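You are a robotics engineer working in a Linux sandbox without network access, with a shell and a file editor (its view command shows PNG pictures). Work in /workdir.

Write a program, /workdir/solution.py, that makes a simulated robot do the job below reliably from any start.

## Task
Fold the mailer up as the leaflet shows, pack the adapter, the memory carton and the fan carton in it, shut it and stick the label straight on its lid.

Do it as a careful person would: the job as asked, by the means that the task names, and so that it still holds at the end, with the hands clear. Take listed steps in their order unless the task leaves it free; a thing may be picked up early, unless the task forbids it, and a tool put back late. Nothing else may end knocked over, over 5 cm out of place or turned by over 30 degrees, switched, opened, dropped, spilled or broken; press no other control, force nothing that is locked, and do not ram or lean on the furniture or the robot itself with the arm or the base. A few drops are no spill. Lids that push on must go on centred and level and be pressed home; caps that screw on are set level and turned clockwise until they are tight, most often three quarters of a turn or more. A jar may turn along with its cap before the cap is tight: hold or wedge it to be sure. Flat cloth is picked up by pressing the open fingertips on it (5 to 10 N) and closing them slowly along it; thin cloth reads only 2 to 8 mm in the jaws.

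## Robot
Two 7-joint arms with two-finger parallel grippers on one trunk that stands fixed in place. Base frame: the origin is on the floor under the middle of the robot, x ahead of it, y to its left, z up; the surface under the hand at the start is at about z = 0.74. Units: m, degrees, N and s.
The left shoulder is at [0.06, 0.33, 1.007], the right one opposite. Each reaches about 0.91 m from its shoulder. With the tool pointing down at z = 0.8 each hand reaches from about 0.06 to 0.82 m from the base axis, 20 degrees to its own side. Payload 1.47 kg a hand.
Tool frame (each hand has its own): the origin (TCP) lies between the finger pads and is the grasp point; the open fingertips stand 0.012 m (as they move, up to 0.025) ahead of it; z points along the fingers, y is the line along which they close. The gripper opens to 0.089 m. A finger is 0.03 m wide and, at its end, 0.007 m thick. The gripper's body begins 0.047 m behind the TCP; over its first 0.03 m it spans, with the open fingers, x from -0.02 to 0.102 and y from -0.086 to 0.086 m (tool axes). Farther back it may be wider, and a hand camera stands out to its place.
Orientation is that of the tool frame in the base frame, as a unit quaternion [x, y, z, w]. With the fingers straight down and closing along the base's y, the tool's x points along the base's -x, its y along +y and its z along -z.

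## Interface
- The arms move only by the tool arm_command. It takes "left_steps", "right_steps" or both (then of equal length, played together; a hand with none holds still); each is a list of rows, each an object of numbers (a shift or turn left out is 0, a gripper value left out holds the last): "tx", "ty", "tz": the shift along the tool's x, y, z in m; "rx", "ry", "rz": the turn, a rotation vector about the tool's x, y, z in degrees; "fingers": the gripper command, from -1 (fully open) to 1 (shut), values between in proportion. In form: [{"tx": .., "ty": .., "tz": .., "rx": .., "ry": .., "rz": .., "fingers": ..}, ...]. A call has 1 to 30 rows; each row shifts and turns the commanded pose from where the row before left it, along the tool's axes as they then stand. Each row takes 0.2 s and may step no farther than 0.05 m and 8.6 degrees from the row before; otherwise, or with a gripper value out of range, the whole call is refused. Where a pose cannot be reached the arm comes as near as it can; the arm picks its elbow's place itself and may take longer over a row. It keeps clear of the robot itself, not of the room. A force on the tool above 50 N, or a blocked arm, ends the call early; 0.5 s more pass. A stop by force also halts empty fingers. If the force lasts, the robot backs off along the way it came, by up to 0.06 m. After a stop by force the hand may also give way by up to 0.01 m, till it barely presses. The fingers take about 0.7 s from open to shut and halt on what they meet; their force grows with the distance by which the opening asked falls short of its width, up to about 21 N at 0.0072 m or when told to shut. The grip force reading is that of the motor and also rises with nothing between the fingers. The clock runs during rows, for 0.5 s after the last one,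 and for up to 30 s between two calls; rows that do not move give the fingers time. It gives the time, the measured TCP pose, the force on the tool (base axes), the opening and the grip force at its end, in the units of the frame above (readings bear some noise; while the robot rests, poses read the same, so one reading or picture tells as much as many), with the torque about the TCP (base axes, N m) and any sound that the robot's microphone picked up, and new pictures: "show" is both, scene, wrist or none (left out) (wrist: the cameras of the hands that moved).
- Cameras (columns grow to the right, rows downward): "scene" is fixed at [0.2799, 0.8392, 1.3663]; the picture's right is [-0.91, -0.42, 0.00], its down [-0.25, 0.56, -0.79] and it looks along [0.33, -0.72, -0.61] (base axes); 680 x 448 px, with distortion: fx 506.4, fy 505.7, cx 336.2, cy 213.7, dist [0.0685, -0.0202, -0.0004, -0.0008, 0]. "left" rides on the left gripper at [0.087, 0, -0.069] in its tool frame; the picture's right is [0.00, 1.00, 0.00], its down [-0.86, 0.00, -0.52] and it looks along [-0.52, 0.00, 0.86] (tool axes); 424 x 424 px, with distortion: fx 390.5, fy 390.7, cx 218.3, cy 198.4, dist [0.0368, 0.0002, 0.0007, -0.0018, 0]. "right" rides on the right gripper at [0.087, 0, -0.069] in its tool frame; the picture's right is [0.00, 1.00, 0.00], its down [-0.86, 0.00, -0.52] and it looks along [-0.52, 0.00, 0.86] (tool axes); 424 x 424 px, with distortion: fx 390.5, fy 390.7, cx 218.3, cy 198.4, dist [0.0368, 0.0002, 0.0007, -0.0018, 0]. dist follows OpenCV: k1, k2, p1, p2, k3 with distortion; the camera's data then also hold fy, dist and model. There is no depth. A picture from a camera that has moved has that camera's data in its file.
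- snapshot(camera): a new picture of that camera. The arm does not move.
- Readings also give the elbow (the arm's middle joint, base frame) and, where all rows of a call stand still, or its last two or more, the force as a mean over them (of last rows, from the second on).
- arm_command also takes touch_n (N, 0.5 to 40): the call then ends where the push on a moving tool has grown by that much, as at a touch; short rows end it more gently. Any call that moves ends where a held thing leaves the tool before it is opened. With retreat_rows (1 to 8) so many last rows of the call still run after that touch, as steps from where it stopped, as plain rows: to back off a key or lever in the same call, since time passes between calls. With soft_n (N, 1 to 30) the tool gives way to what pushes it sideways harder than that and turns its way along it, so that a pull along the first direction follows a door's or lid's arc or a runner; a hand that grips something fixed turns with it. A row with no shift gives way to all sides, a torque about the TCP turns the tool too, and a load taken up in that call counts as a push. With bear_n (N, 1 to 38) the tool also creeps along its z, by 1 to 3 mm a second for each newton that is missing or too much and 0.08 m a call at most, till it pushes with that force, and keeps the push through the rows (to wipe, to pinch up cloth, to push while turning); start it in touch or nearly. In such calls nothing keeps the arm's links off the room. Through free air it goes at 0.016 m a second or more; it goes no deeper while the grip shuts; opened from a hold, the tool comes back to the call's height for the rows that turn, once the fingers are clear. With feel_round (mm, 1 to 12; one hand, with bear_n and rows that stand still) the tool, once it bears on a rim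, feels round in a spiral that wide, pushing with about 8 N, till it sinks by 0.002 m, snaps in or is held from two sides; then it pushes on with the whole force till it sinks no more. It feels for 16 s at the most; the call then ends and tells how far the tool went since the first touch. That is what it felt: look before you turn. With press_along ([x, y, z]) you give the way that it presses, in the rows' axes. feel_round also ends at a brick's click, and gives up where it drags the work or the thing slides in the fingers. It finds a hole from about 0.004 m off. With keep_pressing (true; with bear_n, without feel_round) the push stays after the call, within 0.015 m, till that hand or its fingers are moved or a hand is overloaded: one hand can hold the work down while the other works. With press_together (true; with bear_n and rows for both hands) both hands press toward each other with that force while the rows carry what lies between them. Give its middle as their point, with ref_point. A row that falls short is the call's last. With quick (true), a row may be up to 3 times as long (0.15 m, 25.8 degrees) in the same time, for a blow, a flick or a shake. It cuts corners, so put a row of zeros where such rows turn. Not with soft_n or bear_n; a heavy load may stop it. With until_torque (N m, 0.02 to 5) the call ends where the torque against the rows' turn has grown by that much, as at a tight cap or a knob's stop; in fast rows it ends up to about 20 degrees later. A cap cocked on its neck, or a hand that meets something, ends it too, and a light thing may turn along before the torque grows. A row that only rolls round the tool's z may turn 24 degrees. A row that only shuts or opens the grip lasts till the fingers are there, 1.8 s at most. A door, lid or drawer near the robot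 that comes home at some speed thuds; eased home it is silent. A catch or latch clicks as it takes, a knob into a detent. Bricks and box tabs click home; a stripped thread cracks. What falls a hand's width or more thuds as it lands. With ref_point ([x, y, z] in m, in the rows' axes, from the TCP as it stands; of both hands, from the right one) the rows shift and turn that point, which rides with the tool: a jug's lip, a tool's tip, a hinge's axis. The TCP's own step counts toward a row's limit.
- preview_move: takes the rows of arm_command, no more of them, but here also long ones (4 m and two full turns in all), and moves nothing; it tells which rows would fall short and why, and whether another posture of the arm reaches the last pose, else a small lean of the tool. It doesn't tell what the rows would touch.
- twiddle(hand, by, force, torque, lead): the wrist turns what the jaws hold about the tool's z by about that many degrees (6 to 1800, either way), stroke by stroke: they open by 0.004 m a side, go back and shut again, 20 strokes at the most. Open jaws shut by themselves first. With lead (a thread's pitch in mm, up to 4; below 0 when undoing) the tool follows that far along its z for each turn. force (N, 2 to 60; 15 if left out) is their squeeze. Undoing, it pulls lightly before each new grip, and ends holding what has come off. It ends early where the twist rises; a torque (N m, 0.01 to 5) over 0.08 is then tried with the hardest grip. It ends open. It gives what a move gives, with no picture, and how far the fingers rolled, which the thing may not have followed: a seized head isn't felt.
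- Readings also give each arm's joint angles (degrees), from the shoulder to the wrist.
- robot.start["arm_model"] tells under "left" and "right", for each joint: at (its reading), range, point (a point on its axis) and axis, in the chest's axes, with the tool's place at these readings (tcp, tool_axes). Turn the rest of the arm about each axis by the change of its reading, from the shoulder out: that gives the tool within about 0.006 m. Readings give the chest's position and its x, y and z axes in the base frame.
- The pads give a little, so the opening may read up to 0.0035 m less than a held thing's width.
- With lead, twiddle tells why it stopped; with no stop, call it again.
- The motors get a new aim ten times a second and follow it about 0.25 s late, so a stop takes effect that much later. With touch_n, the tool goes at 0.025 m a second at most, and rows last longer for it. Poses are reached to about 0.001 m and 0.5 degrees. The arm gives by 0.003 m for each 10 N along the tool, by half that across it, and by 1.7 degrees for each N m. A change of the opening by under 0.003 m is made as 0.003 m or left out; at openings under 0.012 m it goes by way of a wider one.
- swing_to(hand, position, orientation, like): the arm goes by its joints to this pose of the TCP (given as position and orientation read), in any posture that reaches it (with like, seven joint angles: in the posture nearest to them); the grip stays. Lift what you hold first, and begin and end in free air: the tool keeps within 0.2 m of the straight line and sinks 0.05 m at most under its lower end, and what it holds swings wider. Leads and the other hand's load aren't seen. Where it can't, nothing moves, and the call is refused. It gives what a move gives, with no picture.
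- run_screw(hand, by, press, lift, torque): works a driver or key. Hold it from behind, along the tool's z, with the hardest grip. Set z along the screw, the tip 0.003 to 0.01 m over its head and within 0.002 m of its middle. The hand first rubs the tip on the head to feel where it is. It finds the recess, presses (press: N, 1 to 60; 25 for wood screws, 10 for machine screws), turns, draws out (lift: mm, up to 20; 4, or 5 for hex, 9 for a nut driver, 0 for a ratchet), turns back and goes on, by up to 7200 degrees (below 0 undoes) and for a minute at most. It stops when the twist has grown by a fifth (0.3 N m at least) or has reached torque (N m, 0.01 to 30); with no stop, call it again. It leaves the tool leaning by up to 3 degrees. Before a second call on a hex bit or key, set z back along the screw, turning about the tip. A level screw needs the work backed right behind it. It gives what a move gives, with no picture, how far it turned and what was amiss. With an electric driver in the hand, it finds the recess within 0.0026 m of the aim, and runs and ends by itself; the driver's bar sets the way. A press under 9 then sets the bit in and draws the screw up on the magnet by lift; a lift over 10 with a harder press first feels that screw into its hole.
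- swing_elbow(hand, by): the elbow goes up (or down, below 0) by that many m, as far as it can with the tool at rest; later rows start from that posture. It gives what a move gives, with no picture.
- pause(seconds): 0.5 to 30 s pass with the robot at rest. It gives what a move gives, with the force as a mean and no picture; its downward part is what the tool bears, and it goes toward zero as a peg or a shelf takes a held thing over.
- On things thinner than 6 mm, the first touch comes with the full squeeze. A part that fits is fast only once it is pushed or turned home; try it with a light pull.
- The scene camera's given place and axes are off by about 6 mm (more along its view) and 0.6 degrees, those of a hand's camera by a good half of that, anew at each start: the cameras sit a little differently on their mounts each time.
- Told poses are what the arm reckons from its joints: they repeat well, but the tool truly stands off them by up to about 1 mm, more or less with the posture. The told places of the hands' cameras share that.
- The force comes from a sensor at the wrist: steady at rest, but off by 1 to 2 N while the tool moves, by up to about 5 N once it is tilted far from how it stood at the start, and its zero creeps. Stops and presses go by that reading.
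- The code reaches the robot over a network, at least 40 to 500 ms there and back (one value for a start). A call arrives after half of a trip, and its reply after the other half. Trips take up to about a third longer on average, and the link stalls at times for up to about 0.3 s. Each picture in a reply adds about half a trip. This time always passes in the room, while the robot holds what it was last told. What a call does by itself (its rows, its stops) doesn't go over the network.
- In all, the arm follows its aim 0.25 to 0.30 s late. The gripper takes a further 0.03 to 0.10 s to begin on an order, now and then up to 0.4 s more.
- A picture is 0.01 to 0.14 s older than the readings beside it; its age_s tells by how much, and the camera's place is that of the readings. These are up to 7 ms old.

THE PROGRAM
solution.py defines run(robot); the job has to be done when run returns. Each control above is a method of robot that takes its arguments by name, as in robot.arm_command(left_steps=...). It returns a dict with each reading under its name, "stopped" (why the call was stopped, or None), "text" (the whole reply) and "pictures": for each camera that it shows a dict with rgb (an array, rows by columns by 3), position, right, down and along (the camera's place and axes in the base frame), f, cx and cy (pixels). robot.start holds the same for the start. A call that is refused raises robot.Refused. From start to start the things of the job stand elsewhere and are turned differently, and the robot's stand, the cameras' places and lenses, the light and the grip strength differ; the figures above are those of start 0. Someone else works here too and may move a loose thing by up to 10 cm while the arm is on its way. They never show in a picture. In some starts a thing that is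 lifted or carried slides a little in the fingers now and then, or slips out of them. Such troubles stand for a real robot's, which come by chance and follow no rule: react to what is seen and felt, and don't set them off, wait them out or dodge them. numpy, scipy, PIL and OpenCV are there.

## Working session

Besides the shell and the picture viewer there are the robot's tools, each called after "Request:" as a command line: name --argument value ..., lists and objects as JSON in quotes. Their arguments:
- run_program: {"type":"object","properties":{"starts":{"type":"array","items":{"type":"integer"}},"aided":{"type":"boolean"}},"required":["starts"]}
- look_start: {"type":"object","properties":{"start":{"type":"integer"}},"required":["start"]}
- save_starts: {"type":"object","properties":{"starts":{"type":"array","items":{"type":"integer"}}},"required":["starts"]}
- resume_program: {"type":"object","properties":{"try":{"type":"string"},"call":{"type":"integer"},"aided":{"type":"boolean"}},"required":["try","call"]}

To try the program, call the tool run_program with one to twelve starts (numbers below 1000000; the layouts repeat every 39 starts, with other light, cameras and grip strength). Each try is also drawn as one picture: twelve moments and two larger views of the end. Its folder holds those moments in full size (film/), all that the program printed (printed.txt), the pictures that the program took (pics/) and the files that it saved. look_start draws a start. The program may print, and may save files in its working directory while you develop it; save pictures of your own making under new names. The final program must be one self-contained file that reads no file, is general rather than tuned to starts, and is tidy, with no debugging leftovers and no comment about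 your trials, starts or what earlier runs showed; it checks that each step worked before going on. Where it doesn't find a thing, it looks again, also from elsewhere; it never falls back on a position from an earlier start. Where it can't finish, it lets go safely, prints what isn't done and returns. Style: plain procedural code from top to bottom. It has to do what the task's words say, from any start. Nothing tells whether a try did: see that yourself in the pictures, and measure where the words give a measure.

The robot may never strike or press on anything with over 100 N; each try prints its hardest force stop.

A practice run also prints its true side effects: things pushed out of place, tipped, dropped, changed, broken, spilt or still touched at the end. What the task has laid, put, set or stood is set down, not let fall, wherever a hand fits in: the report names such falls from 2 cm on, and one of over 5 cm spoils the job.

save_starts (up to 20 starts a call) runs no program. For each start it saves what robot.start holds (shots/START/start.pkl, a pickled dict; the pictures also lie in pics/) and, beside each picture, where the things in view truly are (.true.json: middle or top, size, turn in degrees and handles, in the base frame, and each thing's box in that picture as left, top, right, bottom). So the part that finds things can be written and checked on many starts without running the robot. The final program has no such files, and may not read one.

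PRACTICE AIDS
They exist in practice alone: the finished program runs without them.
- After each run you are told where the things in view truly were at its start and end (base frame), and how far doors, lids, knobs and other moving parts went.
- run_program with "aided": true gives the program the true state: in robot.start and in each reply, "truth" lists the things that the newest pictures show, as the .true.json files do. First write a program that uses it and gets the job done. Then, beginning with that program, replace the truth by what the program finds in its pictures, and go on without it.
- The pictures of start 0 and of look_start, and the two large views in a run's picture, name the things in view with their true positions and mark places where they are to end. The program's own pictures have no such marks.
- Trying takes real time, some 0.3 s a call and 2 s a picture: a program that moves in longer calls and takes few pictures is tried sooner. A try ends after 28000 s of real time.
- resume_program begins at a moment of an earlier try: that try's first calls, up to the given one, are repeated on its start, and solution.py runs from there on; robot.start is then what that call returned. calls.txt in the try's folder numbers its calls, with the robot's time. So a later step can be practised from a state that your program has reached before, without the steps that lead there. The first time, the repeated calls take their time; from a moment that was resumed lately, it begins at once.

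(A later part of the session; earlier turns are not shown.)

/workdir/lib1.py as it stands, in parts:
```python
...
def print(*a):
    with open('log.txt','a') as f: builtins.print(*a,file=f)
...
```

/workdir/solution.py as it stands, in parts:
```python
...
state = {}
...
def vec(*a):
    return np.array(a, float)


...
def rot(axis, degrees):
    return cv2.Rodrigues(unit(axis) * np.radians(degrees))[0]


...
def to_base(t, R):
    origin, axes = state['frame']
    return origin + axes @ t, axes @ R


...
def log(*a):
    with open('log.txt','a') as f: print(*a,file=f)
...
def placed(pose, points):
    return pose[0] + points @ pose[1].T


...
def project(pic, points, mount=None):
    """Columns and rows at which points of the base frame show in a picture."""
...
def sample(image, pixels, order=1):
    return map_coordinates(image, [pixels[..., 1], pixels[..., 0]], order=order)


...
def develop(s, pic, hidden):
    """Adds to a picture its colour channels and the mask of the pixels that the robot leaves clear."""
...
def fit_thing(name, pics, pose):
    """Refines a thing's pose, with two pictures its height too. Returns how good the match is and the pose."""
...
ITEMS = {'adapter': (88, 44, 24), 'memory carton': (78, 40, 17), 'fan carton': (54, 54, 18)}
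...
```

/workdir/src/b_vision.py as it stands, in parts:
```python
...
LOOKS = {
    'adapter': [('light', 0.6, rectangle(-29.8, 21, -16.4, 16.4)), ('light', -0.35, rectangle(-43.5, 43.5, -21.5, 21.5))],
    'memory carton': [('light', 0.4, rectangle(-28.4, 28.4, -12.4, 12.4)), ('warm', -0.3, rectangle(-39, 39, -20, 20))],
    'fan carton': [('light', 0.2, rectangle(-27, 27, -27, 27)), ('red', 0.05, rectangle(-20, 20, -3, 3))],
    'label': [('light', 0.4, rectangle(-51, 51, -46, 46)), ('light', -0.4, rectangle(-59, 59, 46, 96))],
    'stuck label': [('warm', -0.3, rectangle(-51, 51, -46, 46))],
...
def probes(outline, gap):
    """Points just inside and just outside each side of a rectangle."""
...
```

Request:
run_program --starts '[156,158,129,131,132,135,136,138]'

```text
start 156: the program ran to its end; ended at 1087 s after 651 calls; force stops 0; side effects: none; picture: runs/101_start156/film.png
truly, at the start (base frame, m): mailer middle [0.518, 0.094, 0.741], turned -49.0 degrees; adapter middle [0.559, 0.488, 0.758], turned 87.0 degrees; mailer inside top [0.521, 0.097, 0.743], turned -49.0 degrees; memory carton middle [0.635, 0.485, 0.754], turned 87.0 degrees; fan carton middle [0.715, 0.48, 0.755], turned 87.0 degrees; label middle [0.659, -0.167, 0.815], turned -99.0 degrees; mailer front wall middle [0.45, 0.035, 0.741], turned to 0.0 degrees (shut 90.0, open 0.0); mailer right front ear middle [0.527, -0.052, 0.741], turned to -0.0 degrees (shut 90.0, open 0.0); mailer left lid wing middle [0.585, 0.292, 0.741], turned to 0.0 degrees (shut 90.0, open 0.0); mailer right outer wall middle [0.6, 0.0, 0.741], turned to -0.0 degrees (shut 90.0, open 0.0); mailer left back ear middle [0.509, 0.241, 0.741], turned to 0.0 degrees (shut 90.0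, open 0.0); grey work tray middle [0.641, 0.484, 0.744], turned 87.0 degrees; mailer right wall top middle [0.623, -0.026, 0.741], turned to 0.0 degrees (shut 90.0, open 0.0); mailer left inner wall middle [0.391, 0.241, 0.741], turned to 0.0 degrees (shut 90.0, open 0.0); mailer left front ear middle [0.375, 0.123, 0.741], turned to -0.0 degrees (shut 90.0, open 0.0); mailer left wall top middle [0.413, 0.215, 0.741], turned to 0.0 degrees (shut 90.0, open 0.0)
truly, at the end (base frame, m): label middle [0.516, 0.001, 0.804], turned -87.0 degrees; mailer right wall top middle [0.521, -0.07, 0.805], turned to 88.6 degrees (shut 90.0, open 0.0); mailer left wall top middle [0.511, 0.111, 0.804], turned to 92.6 degrees (shut 90.0, open 0.0); mailer right outer wall middle [0.521, -0.073, 0.773], turned to 89.6 degrees (shut 90.0, open 0.0); mailer right lid wing middle [0.521, -0.06, 0.779], turned to 94.1 degrees (shut 90.0, open 0.0); mailer right inner wall middle [0.52, -0.066, 0.774], turned to 90.7 degrees (shut 90.0, open 0.0); mailer left lid wing middle [0.512, 0.102, 0.779], turned to 90.6 degrees (shut 90.0, open 0.0); mailer left outer wall middle [0.511, 0.114, 0.773], turned to 89.6 degrees (shut 90.0, open 0.0); mailer left inner wall middle [0.511, 0.107, 0.773], turned to 86.7 degrees (shut 90.0, open 0.0); mailer lid middle [0.516, 0.02, 0.802], turned to 91.5 degrees (shut 90.0, open 0.0); label feeder middle [0.696, -0.173, 0.777], turned -99.0 degrees; mailer front wall middle [0.457, 0.017, 0.773], turned to 89.4 degrees (shut 90.0, open 0.0); red plug middle [0.511, -0.422, 0.745], turned 7.0 degrees; mailer tuck flap middle [0.46, 0.017, 0.772], turned to 88.1 degrees (shut 90.0, open 0.0); blue plug middle [0.464, -0.428, 0.744], turned 7.0 degrees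; yellow plug middle [0.557, -0.415, 0.746], turned 7.0 degrees
truly, parts that move: mailer front wall turns from 90 (shut) to 0 (open) degrees: 0 at the start, 0 to 125.5 on the way, 89.4 at the end; mailer right front ear turns from 90 (shut) to 0 (open) degrees: -0 at the start, -1.5 to 153.9 on the way, 89.5 at the end; mailer left lid wing turns from 90 (shut) to 0 (open) degrees: 0 at the start, -7.9 to 164.2 on the way, 90.6 at the end; mailer right outer wall turns from 90 (shut) to 0 (open) degrees: -0 at the start, -0 to 90.4 on the way, 89.6 at the end; mailer left back ear turns from 90 (shut) to 0 (open) degrees: 0 at the start, -71.9 to 155.6 on the way, 89.5 at the end; mailer right wall top turns from 90 (shut) to 0 (open) degrees: 0 at the start, -0.1 to 99.4 on the way, 88.6 at the end; mailer left inner wall turns from 90 (shut) to 0 (open) degrees: 0 at the start, 0 to 99.6 on the way, 86.7 at the end; mailer left front ear turns from 90 (shut) to 0 (open) degrees: -0 at the start, -1.5 to 157.5 on the way, 89.5 at the end
The mailer is folded, packed, shut and labelled.

start 158: the program ran to its end; ended at 1159 s after 651 calls; force stops 0; side effects: none; picture: runs/101_start158/film.png
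truly, at the start (base frame, m): mailer middle [0.5, -0.113, 0.741], turned -121.0 degrees; adapter middle [0.725, 0.214, 0.758], turned 1.0 degrees; mailer inside top [0.503, -0.115, 0.743], turned -121.0 degrees; memory carton middle [0.726, 0.138, 0.754], turned 1.0 degrees; fan carton middle [0.728, 0.057, 0.755], turned 1.0 degrees; label middle [0.513, -0.477, 0.815], turned -120.0 degrees; mailer right outer wall middle [0.436, -0.22, 0.741], turned to -0.0 degrees (shut 90.0, open 0.0); mailer right wall top middle [0.418, -0.25, 0.741], turned to 0.0 degrees (shut 90.0, open 0.0); mailer right front ear middle [0.364, -0.166, 0.741], turned to -0.0 degrees (shut 90.0, open 0.0); mailer right inner wall middle [0.4, -0.279, 0.741], turned to 0.0 degrees (shut 90.0, open 0.0); mailer right back ear middle [0.517, -0.258, 0.741], turned to 0.0 degrees (shut 90.0, open 0.0); mailer front wall middle [0.423, -0.066, 0.741], turned to 0.0 degrees (shut 90.0, open 0.0); mailer back wall middle [0.578, -0.159, 0.741], turned to -0.0 degrees (shut 90.0, open 0.0); mailer right lid wing middle [0.6, -0.296, 0.741], turned to 0.0 degrees (shut 90.0, open 0.0); mailer lid middle [0.654, -0.205, 0.741], turned to -0.0 degrees (shut 90.0, open 0.0); mailer left front ear middle [0.483, 0.033, 0.741], turned to -0.0 degrees (shut 90.0, open 0.0)
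truly, at the end (base frame, m): label middle [0.523, 0.01, 0.804], turned -88.0 degrees; mailer right wall top middle [0.526, -0.06, 0.804], turned to 91.2 degrees (shut 90.0, open 0.0); mailer left wall top middle [0.521, 0.12, 0.805], turned to 85.7 degrees (shut 90.0, open 0.0); mailer right outer wall middle [0.526, -0.064, 0.773], turned to 89.6 degrees (shut 90.0, open 0.0); mailer right lid wing middle [0.526, -0.05, 0.779], turned to 96.0 degrees (shut 90.0, open 0.0); mailer right inner wall middle [0.526, -0.057, 0.773], turned to 88.1 degrees (shut 90.0, open 0.0); mailer left lid wing middle [0.522, 0.112, 0.779], turned to 89.9 degrees (shut 90.0, open 0.0); mailer left outer wall middle [0.521, 0.123, 0.773], turned to 89.6 degrees (shut 90.0, open 0.0); mailer left inner wall middle [0.521, 0.116, 0.774], turned to 93.6 degrees (shut 90.0, open 0.0); mailer lid middle [0.524, 0.03, 0.802], turned to 91.5 degrees (shut 90.0, open 0.0); mailer front wall middle [0.464, 0.028, 0.773], turned to 89.4 degrees (shut 90.0, open 0.0); mailer tuck flap middle [0.467, 0.028, 0.772], turned to 88.1 degrees (shut 90.0, open 0.0); mailer back wall middle [0.582, 0.031, 0.773], turned to 90.8 degrees (shut 90.0, open 0.0); label feeder middle [0.545, -0.496, 0.777], turned -120.0 degrees; grey work tray middle [0.727, 0.132, 0.744], turned 1.0 degrees
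truly, parts that move: mailer right outer wall turns from 90 (shut) to 0 (open) degrees: -0 at the start, -0 to 90.4 on the way, 89.6 at the end; mailer right wall top turns from 90 (shut) to 0 (open) degrees: 0 at the start, 0 to 99.2 on the way, 91.2 at the end; mailer right front ear turns from 90 (shut) to 0 (open) degrees: -0 at the start, -1.8 to 158.8 on the way, 89.5 at the end; mailer right inner wall turns from 90 (shut) to 0 (open) degrees: 0 at the start, 0 to 108.8 on the way, 88.1 at the end; mailer right back ear turns from 90 (shut) to 0 (open) degrees: 0 at the start, -69.3 to 159 on the way, 89.5 at the end; mailer front wall turns from 90 (shut) to 0 (open) degrees: 0 at the start, 0 to 125.2 on the way, 89.4 at the end; mailer back wall turns from 90 (shut) to 0 (open) degrees: -0 at the start, -0 to 159.9 on the way, 90.8 at the end; mailer right lid wing turns from 90 (shut) to 0 (open) degrees: 0 at the start, 0 to 167.7 on the way, 96 at the end
The mailer is folded, packed, shut and labelled.

start 129: the program ran to its end; ended at 1308 s after 742 calls; force stops 0; side effects: none; picture: runs/101_start129/film.png
truly, at the start (base frame, m): mailer middle [0.489, 0.167, 0.741], turned -54.0 degrees; adapter middle [0.631, 0.551, 0.758], turned -91.0 degrees; mailer inside top [0.492, 0.169, 0.743], turned -54.0 degrees; memory carton middle [0.555, 0.553, 0.754], turned -91.0 degrees; fan carton middle [0.474, 0.555, 0.755], turned -91.0 degrees; label middle [0.715, -0.039, 0.815], turned -93.0 degrees; mailer front wall middle [0.416, 0.114, 0.741], turned to 0.0 degrees (shut 90.0, open 0.0); mailer right front ear middle [0.485, 0.021, 0.741], turned to -0.0 degrees (shut 90.0, open 0.0); mailer right outer wall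 middle [0.562, 0.066, 0.741], turned to -0.0 degrees (shut 90.0, open 0.0); mailer right wall top middle [0.583, 0.038, 0.741], turned to 0.0 degrees (shut 90.0, open 0.0); mailer right inner wall middle [0.603, 0.01, 0.741], turned to 0.0 degrees (shut 90.0, open 0.0); mailer left front ear middle [0.348, 0.208, 0.741], turned to -0.0 degrees (shut 90.0, open 0.0); mailer back wall middle [0.562, 0.22, 0.741], turned to -0.0 degrees (shut 90.0, open 0.0); mailer right back ear middle [0.629, 0.126, 0.741], turned to 0.0 degrees (shut 90.0, open 0.0); mailer left outer wall middle [0.415, 0.268, 0.741], turned to -0.0 degrees (shut 90.0, open 0.0); mailer left wall top middle [0.395, 0.296, 0.741], turned to 0.0 degrees (shut 90.0, open 0.0)
truly, at the end (base frame, m): label middle [0.526, 0.026, 0.804], turned -90.0 degrees; mailer right wall top middle [0.527, -0.044, 0.805], turned to 85.4 degrees (shut 90.0, open 0.0); mailer left wall top middle [0.527, 0.136, 0.805], turned to 89.6 degrees (shut 90.0, open 0.0); mailer right outer wall middle [0.527, -0.047, 0.773], turned to 89.6 degrees (shut 90.0, open 0.0); mailer right lid wing middle [0.528, -0.034, 0.779], turned to 95.1 degrees (shut 90.0, open 0.0); mailer right inner wall middle [0.527, -0.04, 0.774], turned to 93.9 degrees (shut 90.0, open 0.0); mailer left lid wing middle [0.528, 0.127, 0.779], turned to 92.9 degrees (shut 90.0, open 0.0); mailer left outer wall middle [0.527, 0.14, 0.773], turned to 89.6 degrees (shut 90.0, open 0.0); mailer left inner wall middle [0.527, 0.133, 0.774], turned to 89.8 degrees (shut 90.0, open 0.0); mailer lid middle [0.528, 0.046, 0.802], turned to 91.5 degrees (shut 90.0, open 0.0); blue plug middle [0.563, -0.356, 0.744], turned 14.0 degrees; mailer front wall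 middle [0.468, 0.046, 0.773], turned to 89.4 degrees (shut 90.0, open 0.0); red plug middle [0.609, -0.344, 0.745], turned 14.0 degrees; mailer tuck flap middle [0.471, 0.046, 0.772], turned to 88.1 degrees (shut 90.0, open 0.0); yellow plug middle [0.654, -0.331, 0.746], turned 14.0 degrees; mailer back wall middle [0.585, 0.046, 0.773], turned to 90.8 degrees (shut 90.0, open 0.0)
truly, parts that move: mailer front wall turns from 90 (shut) to 0 (open) degrees: 0 at the start, 0 to 125 on the way, 89.4 at the end; mailer right front ear turns from 90 (shut) to 0 (open) degrees: -0 at the start, -1.5 to 156 on the way, 89.5 at the end; mailer right outer wall turns from 90 (shut) to 0 (open) degrees: -0 at the start, -0 to 90.4 on the way, 89.6 at the end; mailer right wall top turns from 90 (shut) to 0 (open) degrees: 0 at the start, -0.1 to 99.4 on the way, 85.4 at the end; mailer right inner wall turns from 90 (shut) to 0 (open) degrees: 0 at the start, 0 to 110.1 on the way, 93.9 at the end; mailer left front ear turns from 90 (shut) to 0 (open) degrees: -0 at the start, -1.5 to 156.7 on the way, 89.5 at the end; mailer back wall turns from 90 (shut) to 0 (open) degrees: -0 at the start, -0 to 160.1 on the way, 90.8 at the end; mailer right back ear turns from 90 (shut) to 0 (open) degrees: 0 at the start, -69.7 to 158.2 on the way, 89.5 at the end
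The mailer is folded, packed, shut and labelled.

start 131: the program ran to its end; ended at 1029 s after 654 calls; force stops 0; side effects: none; picture: runs/101_start131/film.png
truly, at the start (base frame, m): mailer middle [0.601, 0.029, 0.741], turned -125.0 degrees; adapter middle [0.719, 0.412, 0.758], turned -75.0 degrees; mailer inside top [0.605, 0.026, 0.743], turned -125.0 degrees; memory carton middle [0.646, 0.392, 0.754], turned -75.0 degrees; fan carton middle [0.568, 0.371, 0.755], turned -75.0 degrees; label middle [0.691, -0.277, 0.815], turned -89.0 degrees; mailer right front ear middle [0.462, -0.015, 0.741], turned to -0.0 degrees (shut 90.0, open 0.0); mailer right inner wall middle [0.49, -0.13, 0.741], turned to 0.0 degrees (shut 90.0, open 0.0); mailer right wall top middle [0.509, -0.102, 0.741], turned to 0.0 degrees (shut 90.0, open 0.0); mailer right outer wall middle [0.529, -0.073, 0.741], turned to -0.0 degrees (shut 90.0, open 0.0); mailer front wall middle [0.528, 0.081, 0.741], turned to 0.0 degrees (shut 90.0, open 0.0); mailer right back ear middle [0.607, -0.118, 0.741], turned to 0.0 degrees (shut 90.0, open 0.0); mailer back wall middle [0.676, -0.024, 0.741], turned to -0.0 degrees (shut 90.0, open 0.0)
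truly, at the end (base frame, m): label middle [0.527, -0.002, 0.804], turned -88.0 degrees; mailer right wall top middle [0.529, -0.07, 0.805], turned to 85.8 degrees (shut 90.0, open 0.0); mailer left wall top middle [0.522, 0.11, 0.805], turned to 89.8 degrees (shut 90.0, open 0.0); mailer right outer wall middle [0.529, -0.074, 0.773], turned to 89.6 degrees (shut 90.0, open 0.0); mailer right lid wing middle [0.529, -0.061, 0.779], turned to 93.7 degrees (shut 90.0, open 0.0); mailer right inner wall middle [0.529, -0.066, 0.774], turned to 93.6 degrees (shut 90.0, open 0.0); mailer left outer wall middle [0.521, 0.113, 0.773], turned to 89.6 degrees (shut 90.0, open 0.0); mailer left lid wing middle [0.523, 0.101, 0.779], turned to 92.9 degrees (shut 90.0, open 0.0); mailer left inner wall middle [0.522, 0.106, 0.774], turned to 89.6 degrees (shut 90.0, open 0.0); mailer lid middle [0.526, 0.02, 0.802], turned to 91.5 degrees (shut 90.0, open 0.0); mailer front wall middle [0.466, 0.017, 0.773], turned to 89.4 degrees (shut 90.0, open 0.0); mailer tuck flap middle [0.469, 0.018, 0.772], turned to 88.1 degrees (shut 90.0, open 0.0); label feeder middle [0.728, -0.277, 0.777], turned -89.0 degrees; mailer back wall middle [0.584, 0.022, 0.773], turned to 90.8 degrees (shut 90.0, open 0.0); grey work tray middle [0.64, 0.391, 0.744], turned -75.0 degrees; blue plug middle [0.482, -0.505, 0.744], turned 1.0 degrees
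truly, parts that move: mailer right front ear turns from 90 (shut) to 0 (open) degrees: -0 at the start, -1.5 to 154 on the way, 89.5 at the end; mailer right inner wall turns from 90 (shut) to 0 (open) degrees: 0 at the start, 0 to 110 on the way, 93.6 at the end; mailer right wall top turns from 90 (shut) to 0 (open) degrees: 0 at the start, -0.1 to 99.5 on the way, 85.8 at the end; mailer right outer wall turns from 90 (shut) to 0 (open) degrees: -0 at the start, -0 to 90.4 on the way, 89.6 at the end; mailer front wall turns from 90 (shut) to 0 (open) degrees: 0 at the start, 0 to 125.4 on the way, 89.4 at the end; mailer right back ear turns from 90 (shut) to 0 (open) degrees: 0 at the start, -51.9 to 160.4 on the way, 89.5 at the end; mailer back wall turns from 90 (shut) to 0 (open) degrees: -0 at the start, -0 to 155.6 on the way, 90.8 at the end; mailer left front ear turns from 90 (shut) to 0 (open) degrees: -0 at the start, -1.4 to 159 on the way, 89.5 at the end
The mailer is folded, packed, shut and labelled.

start 132: the program ran to its end; ended at 1320 s after 670 calls; force stops 0; side effects: none; picture: runs/101_start132/film.png
truly, at the start (base frame, m): mailer middle [0.393, 0.154, 0.741], turned -54.0 degrees; adapter middle [0.308, 0.461, 0.758], turned 127.0 degrees; mailer inside top [0.397, 0.156, 0.743], turned -54.0 degrees; memory carton middle [0.369, 0.506, 0.754], turned 127.0 degrees; fan carton middle [0.434, 0.555, 0.755], turned 127.0 degrees; label middle [0.616, -0.11, 0.815], turned -68.0 degrees; mailer right outer wall middle [0.466, 0.052, 0.741], turned to -0.0 degrees (shut 90.0, open 0.0); mailer right wall top middle [0.486, 0.024, 0.741], turned to 0.0 degrees (shut 90.0, open 0.0); mailer right inner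 wall middle [0.506, -0.004, 0.741], turned to 0.0 degrees (shut 90.0, open 0.0); mailer right front ear middle [0.388, 0.008, 0.741], turned to -0.0 degrees (shut 90.0, open 0.0); mailer right back ear middle [0.533, 0.112, 0.741], turned to 0.0 degrees (shut 90.0, open 0.0); grey work tray middle [0.374, 0.51, 0.744], turned 127.0 degrees; mailer front wall middle [0.32, 0.102, 0.741], turned to 0.0 degrees (shut 90.0, open 0.0); mailer back wall middle [0.467, 0.207, 0.741], turned to -0.0 degrees (shut 90.0, open 0.0); mailer left lid wing middle [0.479, 0.345, 0.741], turned to 0.0 degrees (shut 90.0, open 0.0); mailer right lid wing middle [0.601, 0.173, 0.741], turned to 0.0 degrees (shut 90.0, open 0.0)
truly, at the end (base frame, m): memory carton middle [0.461, 0.366, 0.748], turned -116.0 degrees; label middle [0.507, 0.103, 0.804], turned -89.0 degrees; mailer right wall top middle [0.509, 0.033, 0.805], turned to 90.0 degrees (shut 90.0, open 0.0); mailer left wall top middle [0.505, 0.214, 0.805], turned to 86.0 degrees (shut 90.0, open 0.0); mailer right outer wall middle [0.509, 0.03, 0.773], turned to 89.6 degrees (shut 90.0, open 0.0); mailer right lid wing middle [0.509, 0.044, 0.779], turned to 96.2 degrees (shut 90.0, open 0.0); mailer right inner wall middle [0.508, 0.037, 0.774], turned to 89.3 degrees (shut 90.0, open 0.0); mailer left lid wing middle [0.506, 0.205, 0.779], turned to 90.4 degrees (shut 90.0, open 0.0); mailer left outer wall middle [0.505, 0.217, 0.773], turned to 89.6 degrees (shut 90.0, open 0.0); label feeder middle [0.65, -0.096, 0.777], turned -68.0 degrees; mailer left inner wall middle [0.505, 0.21, 0.774], turned to 93.4 degrees (shut 90.0, open 0.0); mailer lid middle [0.507, 0.123, 0.802], turned to 91.5 degrees (shut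 90.0, open 0.0); mailer front wall middle [0.447, 0.122, 0.773], turned to 89.4 degrees (shut 90.0, open 0.0); mailer tuck flap middle [0.45, 0.122, 0.772], turned to 88.1 degrees (shut 90.0, open 0.0); mailer back wall middle [0.565, 0.125, 0.773], turned to 90.8 degrees (shut 90.0, open 0.0); grey work tray middle [0.374, 0.51, 0.744], turned 127.0 degrees
truly, parts that move: mailer right outer wall turns from 90 (shut) to 0 (open) degrees: -0 at the start, -0.3 to 90.4 on the way, 89.6 at the end; mailer right wall top turns from 90 (shut) to 0 (open) degrees: 0 at the start, -0.1 to 99.2 on the way, 90 at the end; mailer right inner wall turns from 90 (shut) to 0 (open) degrees: 0 at the start, 0 to 109 on the way, 89.3 at the end; mailer right front ear turns from 90 (shut) to 0 (open) degrees: -0 at the start, -1.5 to 156.3 on the way, 89.5 at the end; mailer right back ear turns from 90 (shut) to 0 (open) degrees: 0 at the start, -74.6 to 159.7 on the way, 89.5 at the end; mailer front wall turns from 90 (shut) to 0 (open) degrees: 0 at the start, 0 to 125.5 on the way, 89.4 at the end; mailer back wall turns from 90 (shut) to 0 (open) degrees: -0 at the start, -0 to 161.3 on the way, 90.8 at the end; mailer left lid wing turns from 90 (shut) to 0 (open) degrees: 0 at the start, -9.3 to 163.6 on the way, 90.4 at the end
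The mailer is folded, packed, shut and labelled.

start 135: the program ran to its end; ended at 1103 s after 633 calls; force stops 0; side effects: none; picture: runs/101_start135/film.png
truly, at the start (base frame, m): mailer middle [0.553, 0.025, 0.741], turned -107.0 degrees; adapter middle [0.79, 0.366, 0.758], turned -89.0 degrees; mailer inside top [0.557, 0.024, 0.743], turned -107.0 degrees; memory carton middle [0.714, 0.364, 0.754], turned -89.0 degrees; fan carton middle [0.633, 0.362, 0.755], turned -89.0 degrees; label middle [0.685, -0.259, 0.815], turned -108.0 degrees; mailer right inner wall middle [0.495, -0.16, 0.741], turned to 0.0 degrees (shut 90.0, open 0.0); mailer right wall top middle [0.505, -0.127, 0.741], turned to 0.0 degrees (shut 90.0, open 0.0); mailer right front ear middle [0.433, -0.059, 0.741], turned to -0.0 degrees (shut 90.0, open 0.0); mailer right outer wall middle [0.515, -0.094, 0.741], turned to -0.0 degrees (shut 90.0, open 0.0); mailer left front ear middle [0.503, 0.163, 0.741], turned to -0.0 degrees (shut 90.0, open 0.0); mailer right back ear middle [0.603, -0.112, 0.741], turned to 0.0 degrees (shut 90.0, open 0.0); mailer left inner wall middle [0.611, 0.21, 0.741], turned to 0.0 degrees (shut 90.0, open 0.0); mailer left wall top middle [0.601, 0.178, 0.741], turned to 0.0 degrees (shut 90.0, open 0.0); mailer front wall middle [0.467, 0.052, 0.741], turned to 0.0 degrees (shut 90.0, open 0.0); mailer left outer wall middle [0.59, 0.144, 0.741], turned to -0.0 degrees (shut 90.0, open 0.0)
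truly, at the end (base frame, m): label middle [0.521, 0.01, 0.804], turned -90.0 degrees; mailer right wall top middle [0.522, -0.06, 0.805], turned to 87.1 degrees (shut 90.0, open 0.0); mailer left wall top middle [0.519, 0.12, 0.804], turned to 93.4 degrees (shut 90.0, open 0.0); mailer right outer wall middle [0.522, -0.064, 0.773], turned to 89.6 degrees (shut 90.0, open 0.0); mailer right lid wing middle [0.522, -0.05, 0.779], turned to 95.2 degrees (shut 90.0, open 0.0); mailer right inner wall middle [0.522, -0.056, 0.774], turned to 92.2 degrees (shut 90.0, open 0.0); mailer left lid wing middle [0.52, 0.111, 0.779], turned to 92.3 degrees (shut 90.0, open 0.0); mailer left outer wall middle [0.519, 0.123, 0.773], turned to 89.6 degrees (shut 90.0, open 0.0); mailer left inner wall middle [0.519, 0.116, 0.773], turned to 86.0 degrees (shut 90.0, open 0.0); mailer lid middle [0.521, 0.03, 0.802], turned to 91.5 degrees (shut 90.0, open 0.0); mailer front wall middle [0.461, 0.029, 0.773], turned to 89.4 degrees (shut 90.0, open 0.0); mailer tuck flap middle [0.464, 0.029, 0.772], turned to 88.1 degrees (shut 90.0, open 0.0); label feeder middle [0.72, -0.271, 0.777], turned -108.0 degrees; mailer back wall middle [0.579, 0.031, 0.773], turned to 90.8 degrees (shut 90.0, open 0.0); grey work tray middle [0.708, 0.364, 0.744], turned -89.0 degrees; red plug middle [0.522, -0.513, 0.745], turned 5.0 degrees
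truly, parts that move: mailer right inner wall turns from 90 (shut) to 0 (open) degrees: 0 at the start, 0 to 109.5 on the way, 92.2 at the end; mailer right wall top turns from 90 (shut) to 0 (open) degrees: 0 at the start, -0.1 to 99.4 on the way, 87.1 at the end; mailer right front ear turns from 90 (shut) to 0 (open) degrees: -0 at the start, -1.5 to 154.7 on the way, 89.5 at the end; mailer right outer wall turns from 90 (shut) to 0 (open) degrees: -0 at the start, -0.4 to 90.4 on the way, 89.6 at the end; mailer left front ear turns from 90 (shut) to 0 (open) degrees: -0 at the start, -1.5 to 157.5 on the way, 89.5 at the end; mailer right back ear turns from 90 (shut) to 0 (open) degrees: 0 at the start, -57.2 to 160.4 on the way, 89.5 at the end; mailer left inner wall turns from 90 (shut) to 0 (open) degrees: 0 at the start, 0 to 108.6 on the way, 86 at the end; mailer left wall top turns from 90 (shut) to 0 (open) degrees: 0 at the start, 0 to 99.4 on the way, 93.4 at the end
The mailer is folded, packed, shut and labelled.

start 136: the program ran to its end; ended at 1154 s after 630 calls; force stops 0; side effects: none; picture: runs/101_start136/film.png
truly, at the start (base frame, m): mailer middle [0.535, 0.164, 0.741], turned -91.0 degrees; adapter middle [0.53, 0.531, 0.758], turned 77.0 degrees; mailer inside top [0.539, 0.164, 0.743], turned -91.0 degrees; memory carton middle [0.605, 0.514, 0.754], turned 77.0 degrees; fan carton middle [0.684, 0.497, 0.755], turned 77.0 degrees; label middle [0.696, -0.074, 0.815], turned -76.0 degrees; mailer right front ear middle [0.443, 0.05, 0.741], turned to -0.0 degrees (shut 90.0, open 0.0); mailer front wall middle [0.445, 0.166, 0.741], turned to 0.0 degrees (shut 90.0, open 0.0); mailer left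 inner wall middle [0.539, 0.358, 0.741], turned to 0.0 degrees (shut 90.0, open 0.0); mailer left front ear middle [0.448, 0.282, 0.741], turned to -0.0 degrees (shut 90.0, open 0.0); mailer right outer wall middle [0.532, 0.039, 0.741], turned to -0.0 degrees (shut 90.0, open 0.0); mailer right wall top middle [0.532, 0.004, 0.741], turned to 0.0 degrees (shut 90.0, open 0.0); mailer left wall top middle [0.538, 0.324, 0.741], turned to 0.0 degrees (shut 90.0, open 0.0); mailer right inner wall middle [0.531, -0.03, 0.741], turned to 0.0 degrees (shut 90.0, open 0.0); mailer left outer wall middle [0.537, 0.289, 0.741], turned to -0.0 degrees (shut 90.0, open 0.0); grey work tray middle [0.61, 0.513, 0.744], turned 77.0 degrees
truly, at the end (base frame, m): label middle [0.545, 0.079, 0.804], turned -90.0 degrees; mailer right wall top middle [0.545, 0.009, 0.805], turned to 88.3 degrees (shut 90.0, open 0.0); mailer left wall top middle [0.544, 0.189, 0.805], turned to 86.6 degrees (shut 90.0, open 0.0); mailer right outer wall middle [0.545, 0.005, 0.773], turned to 89.6 degrees (shut 90.0, open 0.0); mailer right lid wing middle [0.546, 0.019, 0.779], turned to 95.1 degrees (shut 90.0, open 0.0); mailer right inner wall middle [0.545, 0.012, 0.774], turned to 91.1 degrees (shut 90.0, open 0.0); mailer left lid wing middle [0.545, 0.18, 0.779], turned to 91.4 degrees (shut 90.0, open 0.0); mailer left outer wall middle [0.544, 0.192, 0.773], turned to 89.6 degrees (shut 90.0, open 0.0); mailer left inner wall middle [0.544, 0.185, 0.774], turned to 92.7 degrees (shut 90.0, open 0.0); mailer lid middle [0.545, 0.099, 0.802], turned to 91.5 degrees (shut 90.0, open 0.0); mailer front wall middle [0.485, 0.099, 0.773], turned to 89.4 degrees (shut 90.0, open 0.0);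 mailer tuck flap middle [0.488, 0.099, 0.772], turned to 88.1 degrees (shut 90.0, open 0.0); label feeder middle [0.732, -0.065, 0.777], turned -76.0 degrees; mailer back wall middle [0.603, 0.099, 0.773], turned to 90.8 degrees (shut 90.0, open 0.0); blue plug middle [0.584, -0.352, 0.744], turned 14.0 degrees; red plug middle [0.63, -0.341, 0.745], turned 14.0 degrees
truly, parts that move: mailer right front ear turns from 90 (shut) to 0 (open) degrees: -0 at the start, -1.4 to 154.1 on the way, 89.5 at the end; mailer front wall turns from 90 (shut) to 0 (open) degrees: 0 at the start, 0 to 125 on the way, 89.4 at the end; mailer left inner wall turns from 90 (shut) to 0 (open) degrees: 0 at the start, 0 to 103.5 on the way, 92.7 at the end; mailer left front ear turns from 90 (shut) to 0 (open) degrees: -0 at the start, -1.5 to 158 on the way, 89.5 at the end; mailer right outer wall turns from 90 (shut) to 0 (open) degrees: -0 at the start, -0.1 to 90.4 on the way, 89.6 at the end; mailer right wall top turns from 90 (shut) to 0 (open) degrees: 0 at the start, -0.1 to 99.4 on the way, 88.3 at the end; mailer left wall top turns from 90 (shut) to 0 (open) degrees: 0 at the start, 0 to 99.2 on the way, 86.6 at the end; mailer right inner wall turns from 90 (shut) to 0 (open) degrees: 0 at the start, 0 to 109.4 on the way, 91.1 at the end
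The mailer is folded, packed, shut and labelled.

start 138: the program ran to its end; ended at 1076 s after 629 calls; force stops 0; side effects: none; picture: runs/101_start138/film.png
truly, at the start (base frame, m): mailer middle [0.587, 0.136, 0.741], turned -85.0 degrees; adapter middle [0.716, 0.413, 0.758], turned -101.0 degrees; mailer inside top [0.591, 0.136, 0.743], turned -85.0 degrees; memory carton middle [0.641, 0.427, 0.754], turned -101.0 degrees; fan carton middle [0.561, 0.442, 0.755], turned -101.0 degrees; label middle [0.714, -0.157, 0.815], turned -108.0 degrees; mailer right front ear middle [0.509, 0.012, 0.741], turned to -0.0 degrees (shut 90.0, open 0.0); mailer right wall top middle [0.602, -0.023, 0.741], turned to 0.0 degrees (shut 90.0, open 0.0); mailer right outer wall middle [0.599, 0.011, 0.741], turned to -0.0 degrees (shut 90.0, open 0.0); mailer right inner wall middle [0.605, -0.058, 0.741], turned to 0.0 degrees (shut 90.0, open 0.0); mailer front wall middle [0.497, 0.128, 0.741], turned to 0.0 degrees (shut 90.0, open 0.0); mailer right back ear middle [0.687, 0.028, 0.741], turned to 0.0 degrees (shut 90.0, open 0.0); mailer left front ear middle [0.488, 0.243, 0.741], turned to -0.0 degrees (shut 90.0, open 0.0); mailer back wall middle [0.678, 0.144, 0.741], turned to -0.0 degrees (shut 90.0, open 0.0); label feeder middle [0.75, -0.169, 0.777], turned -108.0 degrees; mailer left outer wall middle [0.576, 0.26, 0.741], turned to -0.0 degrees (shut 90.0, open 0.0)
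truly, at the end (base frame, m): label middle [0.581, 0.027, 0.804], turned -88.0 degrees; mailer right wall top middle [0.583, -0.042, 0.805], turned to 84.4 degrees (shut 90.0, open 0.0); mailer left wall top middle [0.575, 0.138, 0.805], turned to 85.8 degrees (shut 90.0, open 0.0); mailer right outer wall middle [0.584, -0.046, 0.773], turned to 89.6 degrees (shut 90.0, open 0.0); mailer right lid wing middle [0.584, -0.032, 0.779], turned to 94.1 degrees (shut 90.0, open 0.0); mailer right inner wall middle [0.583, -0.038, 0.774], turned to 94.9 degrees (shut 90.0, open 0.0); mailer left lid wing middle [0.577, 0.129, 0.779], turned to 91.6 degrees (shut 90.0, open 0.0); mailer left outer wall middle [0.575, 0.141, 0.773], turned to 89.6 degrees (shut 90.0, open 0.0); mailer left inner wall middle [0.576, 0.134, 0.774], turned to 93.5 degrees (shut 90.0, open 0.0); mailer lid middle [0.58, 0.048, 0.802], turned to 91.5 degrees (shut 90.0, open 0.0); label feeder middle [0.75, -0.169, 0.777], turned -108.0 degrees; mailer front wall middle [0.52, 0.045, 0.773], turned to 89.4 degrees (shut 90.0, open 0.0); mailer tuck flap middle [0.523, 0.045, 0.772], turned to 88.1 degrees (shut 90.0, open 0.0); mailer back wall middle [0.638, 0.05, 0.773], turned to 90.8 degrees (shut 90.0, open 0.0); grey work tray middle [0.635, 0.428, 0.744], turned -101.0 degrees; blue plug middle [0.534, -0.47, 0.744], turned 1.0 degrees
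truly, parts that move: mailer right front ear turns from 90 (shut) to 0 (open) degrees: -0 at the start, -1.4 to 155.9 on the way, 89.5 at the end; mailer right wall top turns from 90 (shut) to 0 (open) degrees: 0 at the start, -0.1 to 99.4 on the way, 84.4 at the end; mailer right outer wall turns from 90 (shut) to 0 (open) degrees: -0 at the start, -0.6 to 90.4 on the way, 89.6 at the end; mailer right inner wall turns from 90 (shut) to 0 (open) degrees: 0 at the start, 0 to 110 on the way, 94.9 at the end; mailer front wall turns from 90 (shut) to 0 (open) degrees: 0 at the start, 0 to 125.4 on the way, 89.4 at the end; mailer right back ear turns from 90 (shut) to 0 (open) degrees: 0 at the start, -72 to 159.6 on the way, 89.5 at the end; mailer left front ear turns from 90 (shut) to 0 (open) degrees: -0 at the start, -1.5 to 155.7 on the way, 89.5 at the end; mailer back wall turns from 90 (shut) to 0 (open) degrees: -0 at the start, -0 to 160.6 on the way, 90.8 at the end
The mailer is folded, packed, shut and labelled.
```

```bash
cd /workdir; ./lg 14 101 'TROUBLE|STOP|GAVE|SHORT|refused|thud|peeled|label 1|enter'
```

```text
--- 101_start129
TROUBLE c386 a thing slipped out of the fingers pack_next bring path 0.4/-0.4/96
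peeled [1.1 -0.2 -0.8] 0.4
c740 label 1.00 [19 0 66] 180 err [0 0 0] 0.0
--- 101_start131
peeled [-0.5 0 -0.2] 0.4
c652 label 1.00 [21 1 66] -180 err [0 0 0] 0.0
--- 101_start132
enter -1 cost 6.2 [-49 -73 -16 158 -143 -73 153]
enter 1 cost 8.4 [31 -45 3 157 17 28 108]
TROUBLE c402 a thing slipped out of the fingers pack_next bring path 0.4/-0.2/98
peeled [-0.5 -0.6 1.1] 0.5
c668 label 1.00 [20 0 66] -180 err [0 0 0] 0.0
--- 101_start135
peeled [0 -0.5 -0.6] 0.4
c631 label 1.00 [18 1 66] 180 err [0 0 0] 0.0
--- 101_start136
peeled [0.1 -0.7 -0.9] 0.5
c628 label 1.00 [20 0 66] -180 err [0 0 0] 0.0
--- 101_start138
peeled [0 0.1 -0.7] 0.3
c627 label 1.00 [20 2 66] 180 err [0 0 0] 0.0
--- 101_start156
enter 1 cost 7.7 [-15 -28 26 131 44 74 89]
peeled [0.2 0.1 -0.5] 0.4
c649 label 1.00 [17 0 66] -180 err [0 0 0] 0.0
--- 101_start158
peeled [0.2 0.2 -0.6] 0.5
c649 label 1.00 [20 -1 66] -180 err [0 0 0] 0.0
```

```bash
cd /workdir; ./lg 100 101_start132 | sed -n '17,45p'; ./lg 100 101_start129 | sed -n '15,45p'; ls runs/101_start132 | grep -E '^t|^s0' | tr '\n' ' '
```

```text
c282 box [469 201] -90.1 sh0.98 L=2/ LOW=90/ LWT=90/ 
== fold_side c282 0.4/0.3/94 1.9/-0.1/93 w9.2
 c322 r [88 -19 72] F [0 0 0] w0.0 click, click
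c340 box [493 115] -89.9 sh0.98 L=3/ ROW=91/ RWT=89/ 
== fold_side c340 1.2/-0.2/98 1.1/-0.4/91 w9.5
c351 adapter 0.76 [-347 -184 30] -143 err [0 0 0] 0.0
pre 0.84 [0.2 0 0]
c375 box [494 115] -90.0 sh0.97 
c382 adapter 0.92 [-50 -1 29] 89 err [0 0 0] 0.0
== pack_next c382 0.3/-0.3/98
TROUBLE c402 a thing slipped out of the fingers pack_next bring path 0.4/-0.2/98
 # 1 trouble 
c417 box [493 115] -90.0 sh0.98 BW=90/ FW=90/ 
c424 memory carton 0.72 [-51 -5 22] 106 err [0 0 0] 0.0
== pack_next c424
set [6 0.6 17.3] [6.6 0 6.7] 53.5 7.7
c456 box [494 116] -90.0 sh0.97 
c463 fan carton 1.00 [6 0 22] 90 err [0 0 0] 0.0
== pack_next c463 0.2/-0.2/99
c503 box [493 115] -89.9 sh1.00 L=0/ LLW=91/ TF=73/ 
== bend_lid c503 0.8/-0.1/97
c532 box [493 115] -90.1 sh1.00 L=0/ RLW=100/ TF=74/ 
== bend_lid c532 0.9/-0.1/100
c559 box [496 117] -90.2 sh1.00 L=93/ 
== shut_lid c559 0.2/0.4/100
hold (1, -25, 1) 4.8
peeled [-0.5 -0.6 1.1] 0.5
== lay_label c605 0.7/-0.2/100
c662 box [507 124] -88.7 sh1.00 L=125/ 
c311 box [499 174] -88.2 sh0.98 L=0/ LOW=90/ LWT=93/ 
== fold_side c311 0.3/0.2/91 0.8/0.1/94 w9.2
 c349 r [86 -20 72] F [1 -1 2] w0.0 click, click
c367 box [514 44] -91.0 sh0.99 L=0/ ROW=90/ RWT=90/ 
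== fold_side c367 0.7/-0.3/96 1.5/-0.6/92 w9.2
TROUBLE c386 a thing slipped out of the fingers pack_next bring path 0.4/-0.4/96
 # 1 trouble 
c401 box [514 44] -91.0 sh0.98 BW=90/ FW=90/ 
c408 adapter 0.41 [55 -42 5] -179 err [0 0 0] 0.0
c412 adapter 0.31 [-394 288 30] -167 err [0 0 0] 0.0
pre 0.85 [-0.4 0.4 0]
c447 box [514 44] -91.1 sh0.98 
c454 adapter 0.91 [-48 0 28] 89 err [0 0 0] 0.0
== pack_next c454 0.5/-0.3/97
set [14.4 0 13.7] [14.5 0 7.6] 39.2 10.9
c489 box [514 44] -91.1 sh0.98 
c496 memory carton 1.00 [-5 0 21] 90 err [0 0 0] 0.0
== pack_next c496 0.3/-0.3/97
c528 box [514 40] -91.0 sh0.98 
c535 fan carton 1.00 [42 0 22] 91 err [0 0 0] 0.0
== pack_next c535 0.3/-0.3/97
c575 box [514 40] -91.3 sh1.00 L=1/ LLW=99/ TF=72/ 
== bend_lid c575 1.2/-0.0/96
c604 box [514 40] -91.5 sh0.98 L=-1/ RLW=98/ TF=72/ 
== bend_lid c604 0.1/-0.1/99
c632 box [517 40] -91.6 sh1.00 L=84/ 
== shut_lid c632 0.4/0.2/100
hold (1, 50, 1) 4.2
peeled [1.1 -0.2 -0.8] 0.4
== lay_label c677 0.8/-0.2/100
c734 box [527 45] -90.3 sh1.00 L=84/ 
s01_trouble.png s02_end.png t02.pkl t03.pkl t04.pkl t12.pkl t14.pkl t16.pkl t18.pkl t23.pkl 
```

```bash
cd /workdir && cat > tools/ts.py <<'E'
import sys,glob,pickle
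exec(open('solution.py').read())
def load(p):
    p=dict(p);p['rgb']=cv2.imdecode(p['rgb'],1);c=np.unpackbits(p['clear'])[:424*424].reshape(424,424).astype(np.float32)
    develop(p['hand'],p,[]);p['clear']=c;return p
rows={}
for d in sorted(glob.glob('runs/09[59]*')+glob.glob('runs/101*')):
    lines=[l for l in open(d+'/log.txt') if re.match(r'c\d+ (adapter|memory|fan|label)',l)]
    for f,l in zip(sorted(glob.glob(d+'/t*.pkl')),lines):
        D=pickle.load(open(f,'rb'));state.clear();state.update(D['state']);pic=load(D['pics'][0]);n=D['name']
        if n=='label': continue
        m=re.search(r' (\d\.\d\d) \[(.*?)\] (-?\d+)',l);t=vec(*map(float,m[2].split()));pose=to_base(t,rot(Z,int(m[3])))
        def at(ch,xs): return sample(pic[ch],project(pic,placed(pose,np.array([(x,y,0) for x in xs for y in range(-10,11,2)])))).mean()
        w=at('warm',(-34,34))-at('warm',range(-15,16,2));li=at('light',(-34,34))-at('light',range(-15,16,2))
        others=['%s %.2f'%(o[:3],fit_thing(o,[pic],pose)[0]) for o in ITEMS if o!=n]
        rows.setdefault((n,abs(t[:2]).max()<70),[]).append((float(m[1]),round(float(w),2),round(float(li),2),*others,d[-3:]))
for k,v in rows.items():
    v.sort();print(k,len(v));[print('   ',*r) for r in v[:5]+v[-1:]];a=np.array([r[1:3] for r in v if r[0]>.75]);print('   range',a.min(0).tolist(),a.max(0).tolist()) if len(a) else 0
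E
python3 tools/ts.py
```

```text
('adapter', np.True_) 22
    0.41 0.06 -0.26 mem 0.07 fan 0.05 129
    0.83 0.0 -1.17 mem 0.71 fan 0.22 t85
    0.86 0.0 -1.2 mem 0.72 fan 0.27 138
    0.87 -0.03 -1.16 mem 0.50 fan 0.25 t63
    0.87 -0.01 -1.6 mem 0.44 fan 0.25 126
    0.95 -0.01 -1.42 mem 0.75 fan 0.28 158
   range [-0.04, -1.61] [0.02, -1.16]
('memory carton', np.True_) 22
    0.41 0.2 -1.04 ada 0.67 fan 0.22 t85
    0.72 -0.01 -1.25 ada 0.89 fan 0.47 132
    1.0 -0.76 -0.83 ada 0.56 fan 0.09 t95
    1.0 -0.75 -0.84 ada 0.37 fan 0.17 135
    1.0 -0.74 -0.88 ada 0.30 fan 0.03 136
    1.0 -0.63 -0.8 ada 0.53 fan 0.11 t70
   range [-0.76, -0.89] [-0.63, -0.7]
('fan carton', np.True_) 23
    0.52 0.0 -0.14 ada 0.14 mem -0.00 126
    0.57 0.02 -0.21 ada 0.15 mem 0.02 117
    1.0 0.29 -0.58 ada 0.22 mem 0.25 132
    1.0 0.31 -0.74 ada 0.11 mem 0.12 129
    1.0 0.31 -0.68 ada 0.12 mem 0.13 117
    1.0 0.37 -0.85 ada 0.42 mem 0.15 t70
   range [0.29, -0.86] [0.37, -0.58]
('adapter', np.False_) 16
    0.31 -0.04 -0.21 mem 0.09 fan 0.06 129
    0.46 -0.03 -0.69 mem 0.34 fan 0.27 132
    0.57 -0.7 -0.62 mem 0.98 fan 0.26 132
    0.76 -0.01 -1.16 mem 0.27 fan 0.06 132
    0.76 0.0 -1.15 mem 0.51 fan 0.20 132
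    0.84 -0.01 -1.27 mem 0.50 fan 0.17 125
   range [-0.03, -1.36] [0.02, -1.15]
('memory carton', np.False_) 1
    0.5 -0.05 -1.41 ada 0.31 fan 0.29 t85
    0.5 -0.05 -1.41 ada 0.31 fan 0.29 t85
```

```bash
cd /workdir && cat >> tools/ts.py <<'E'
for d in sorted(glob.glob('runs/09[59]*')+glob.glob('runs/101*')):
    lines=[l for l in open(d+'/log.txt') if re.match(r'c\d+ (adapter|memory|fan|label)',l)]
    for f,l in zip(sorted(glob.glob(d+'/t*.pkl')),lines):
        D=pickle.load(open(f,'rb'));state.clear();state.update(D['state']);pic=load(D['pics'][0]);n=D['name']
        m=re.search(r' (\d\.\d\d) \[(.*?)\] (-?\d+)',l);t=vec(*map(float,m[2].split()));pose=to_base(t,rot(Z,int(m[3])))
        if .4<float(m[1])<.85 and n in('adapter','label'):
            print('>',d[-3:],l.split(' err')[0],*[(-np.diff(sample(pic[c],project(pic,placed(pose,probes(o,3)))).mean(2),axis=0)/st)[0] for c,st,o in LOOKS[n]])
E
python3 tools/ts.py | grep '^>' | tr -s ' '
```

```text
> t59 c644 label 0.84 [282. 73. 77.] 29 [2.1 2.6 2.7 2.2] [2.7 1.2 0.9 1. ]
> t63 c57 adapter 0.84 [-248. -148. 30.] -149 [3. 2.4 2.1 2. ] [0.3 2.1 1.5 1.4]
> t63 c90 label 0.73 [354. 86. 77.] 11 [1.3 2.4 2.8 2.4] [ 2.8 1.5 0.1 -1.4]
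> t63 c580 label 0.74 [429. -55. 77.] -9 [1.3 2.1 2.6 2.8] [ 2.6 1.1 1.3 -0.1]
> t70 c90 label 0.84 [305. 193. 77.] 37 [1.5 2.5 2.6 2.4] [ 2.6 1.3 1.2 -1. ]
> t70 c547 label 0.84 [440. 147. 77.] 26 [1.4 2.5 2.4 2.4] [ 2.4 1.3 1.1 -1.1]
> t70 c579 label 0.82 [439. 146. 77.] 26 [1.4 2.5 2.6 2.4] [ 2.6 1.2 1.1 -0.9]
> t77 c57 adapter 0.78 [-192. 285. 29.] -12 [2.4 2.6 2.6 2.2] [-2. 2.3 1.2 2. ]
> t77 c362 adapter 0.78 [-291. 273. 29.] -8 [2.4 2.4 2.7 2.2] [-0.4 2.6 2.5 1.7]
> t85 c393 adapter 0.83 [-49. 2. 28.] 90 [2.4 2.1 2.6 1.9] [-0.6 2.4 0.8 1.2]
> 122 c57 adapter 0.82 [-361. -5. 31.] 36 [2.5 2.3 2.5 2. ] [-0.6 2.4 2.1 1.3]
> 122 c328 adapter 0.82 [-352. 210. 31.] 8 [2.7 2. 2.4 1.7] [1.3 1.8 1.9 1. ]
> 125 c305 adapter 0.84 [-380. 84. 31.] 3 [2.7 2.2 2.5 2.3] [2.1 2.2 2. 0.6]
> 126 c90 label 0.79 [323. 87. 77.] -44 [1.5 2.7 2.8 2.4] [ 2.8 -1.1 1.2 1.3]
> 126 c566 label 0.83 [208. 180. 78.] -36 [1.5 2.6 2.8 2.5] [ 2.8 -1.4 1.2 1.3]
> 127 c57 adapter 0.81 [-311. -159. 31.] -156 [2.9 2.6 2.4 1.9] [1.7 0.7 2.2 1.8]
> 128 c90 label 0.84 [203. 218. 78.] -27 [1.4 2.4 2.6 2.3] [ 2.6 -1.3 1.2 1.1]
> 129 c408 adapter 0.41 [ 55. -42. 5.] -179 [-0. 0. 0.9 0.6] [ 0.1 -0. 2.7 1.3]
> 131 c57 adapter 0.83 [-381. -125. 32.] 50 [2.6 2.4 2.2 2.2] [1.1 2.3 1.6 1.5]
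> 131 c334 adapter 0.82 [-390. 217. 31.] 15 [2.5 2.3 2.3 2.1] [0.7 2.4 2. 1.5]
> 132 c57 adapter 0.57 [-301. 189. 22.] -179 [ 0.6 -0.1 1.3 1.1] [ 1.4 -0.1 0.2 1.7]
> 132 c61 adapter 0.46 [-287. 261. 30.] -90 [0. 0.9 1.3 0.6] [-0.1 -4.2 0.8 -0.1]
> 132 c72 adapter 0.76 [-299. 110. 30.] -179 [2.9 2.2 2.4 1.9] [1.3 2. 1.8 0.3]
> 132 c351 adapter 0.76 [-347. -184. 30.] -143 [2.7 2. 2.5 1.8] [1.5 1.5 2.1 0.9]
> 135 c57 adapter 0.77 [-395. 124. 31.] 19 [2.3 2.5 2. 2. ] [-1.8 2.4 1.1 1.5]
> 135 c312 adapter 0.77 [-345. 280. 31.] 3 [2.5 2.4 2.2 2.2] [0.1 2.3 1.5 1.8]
```

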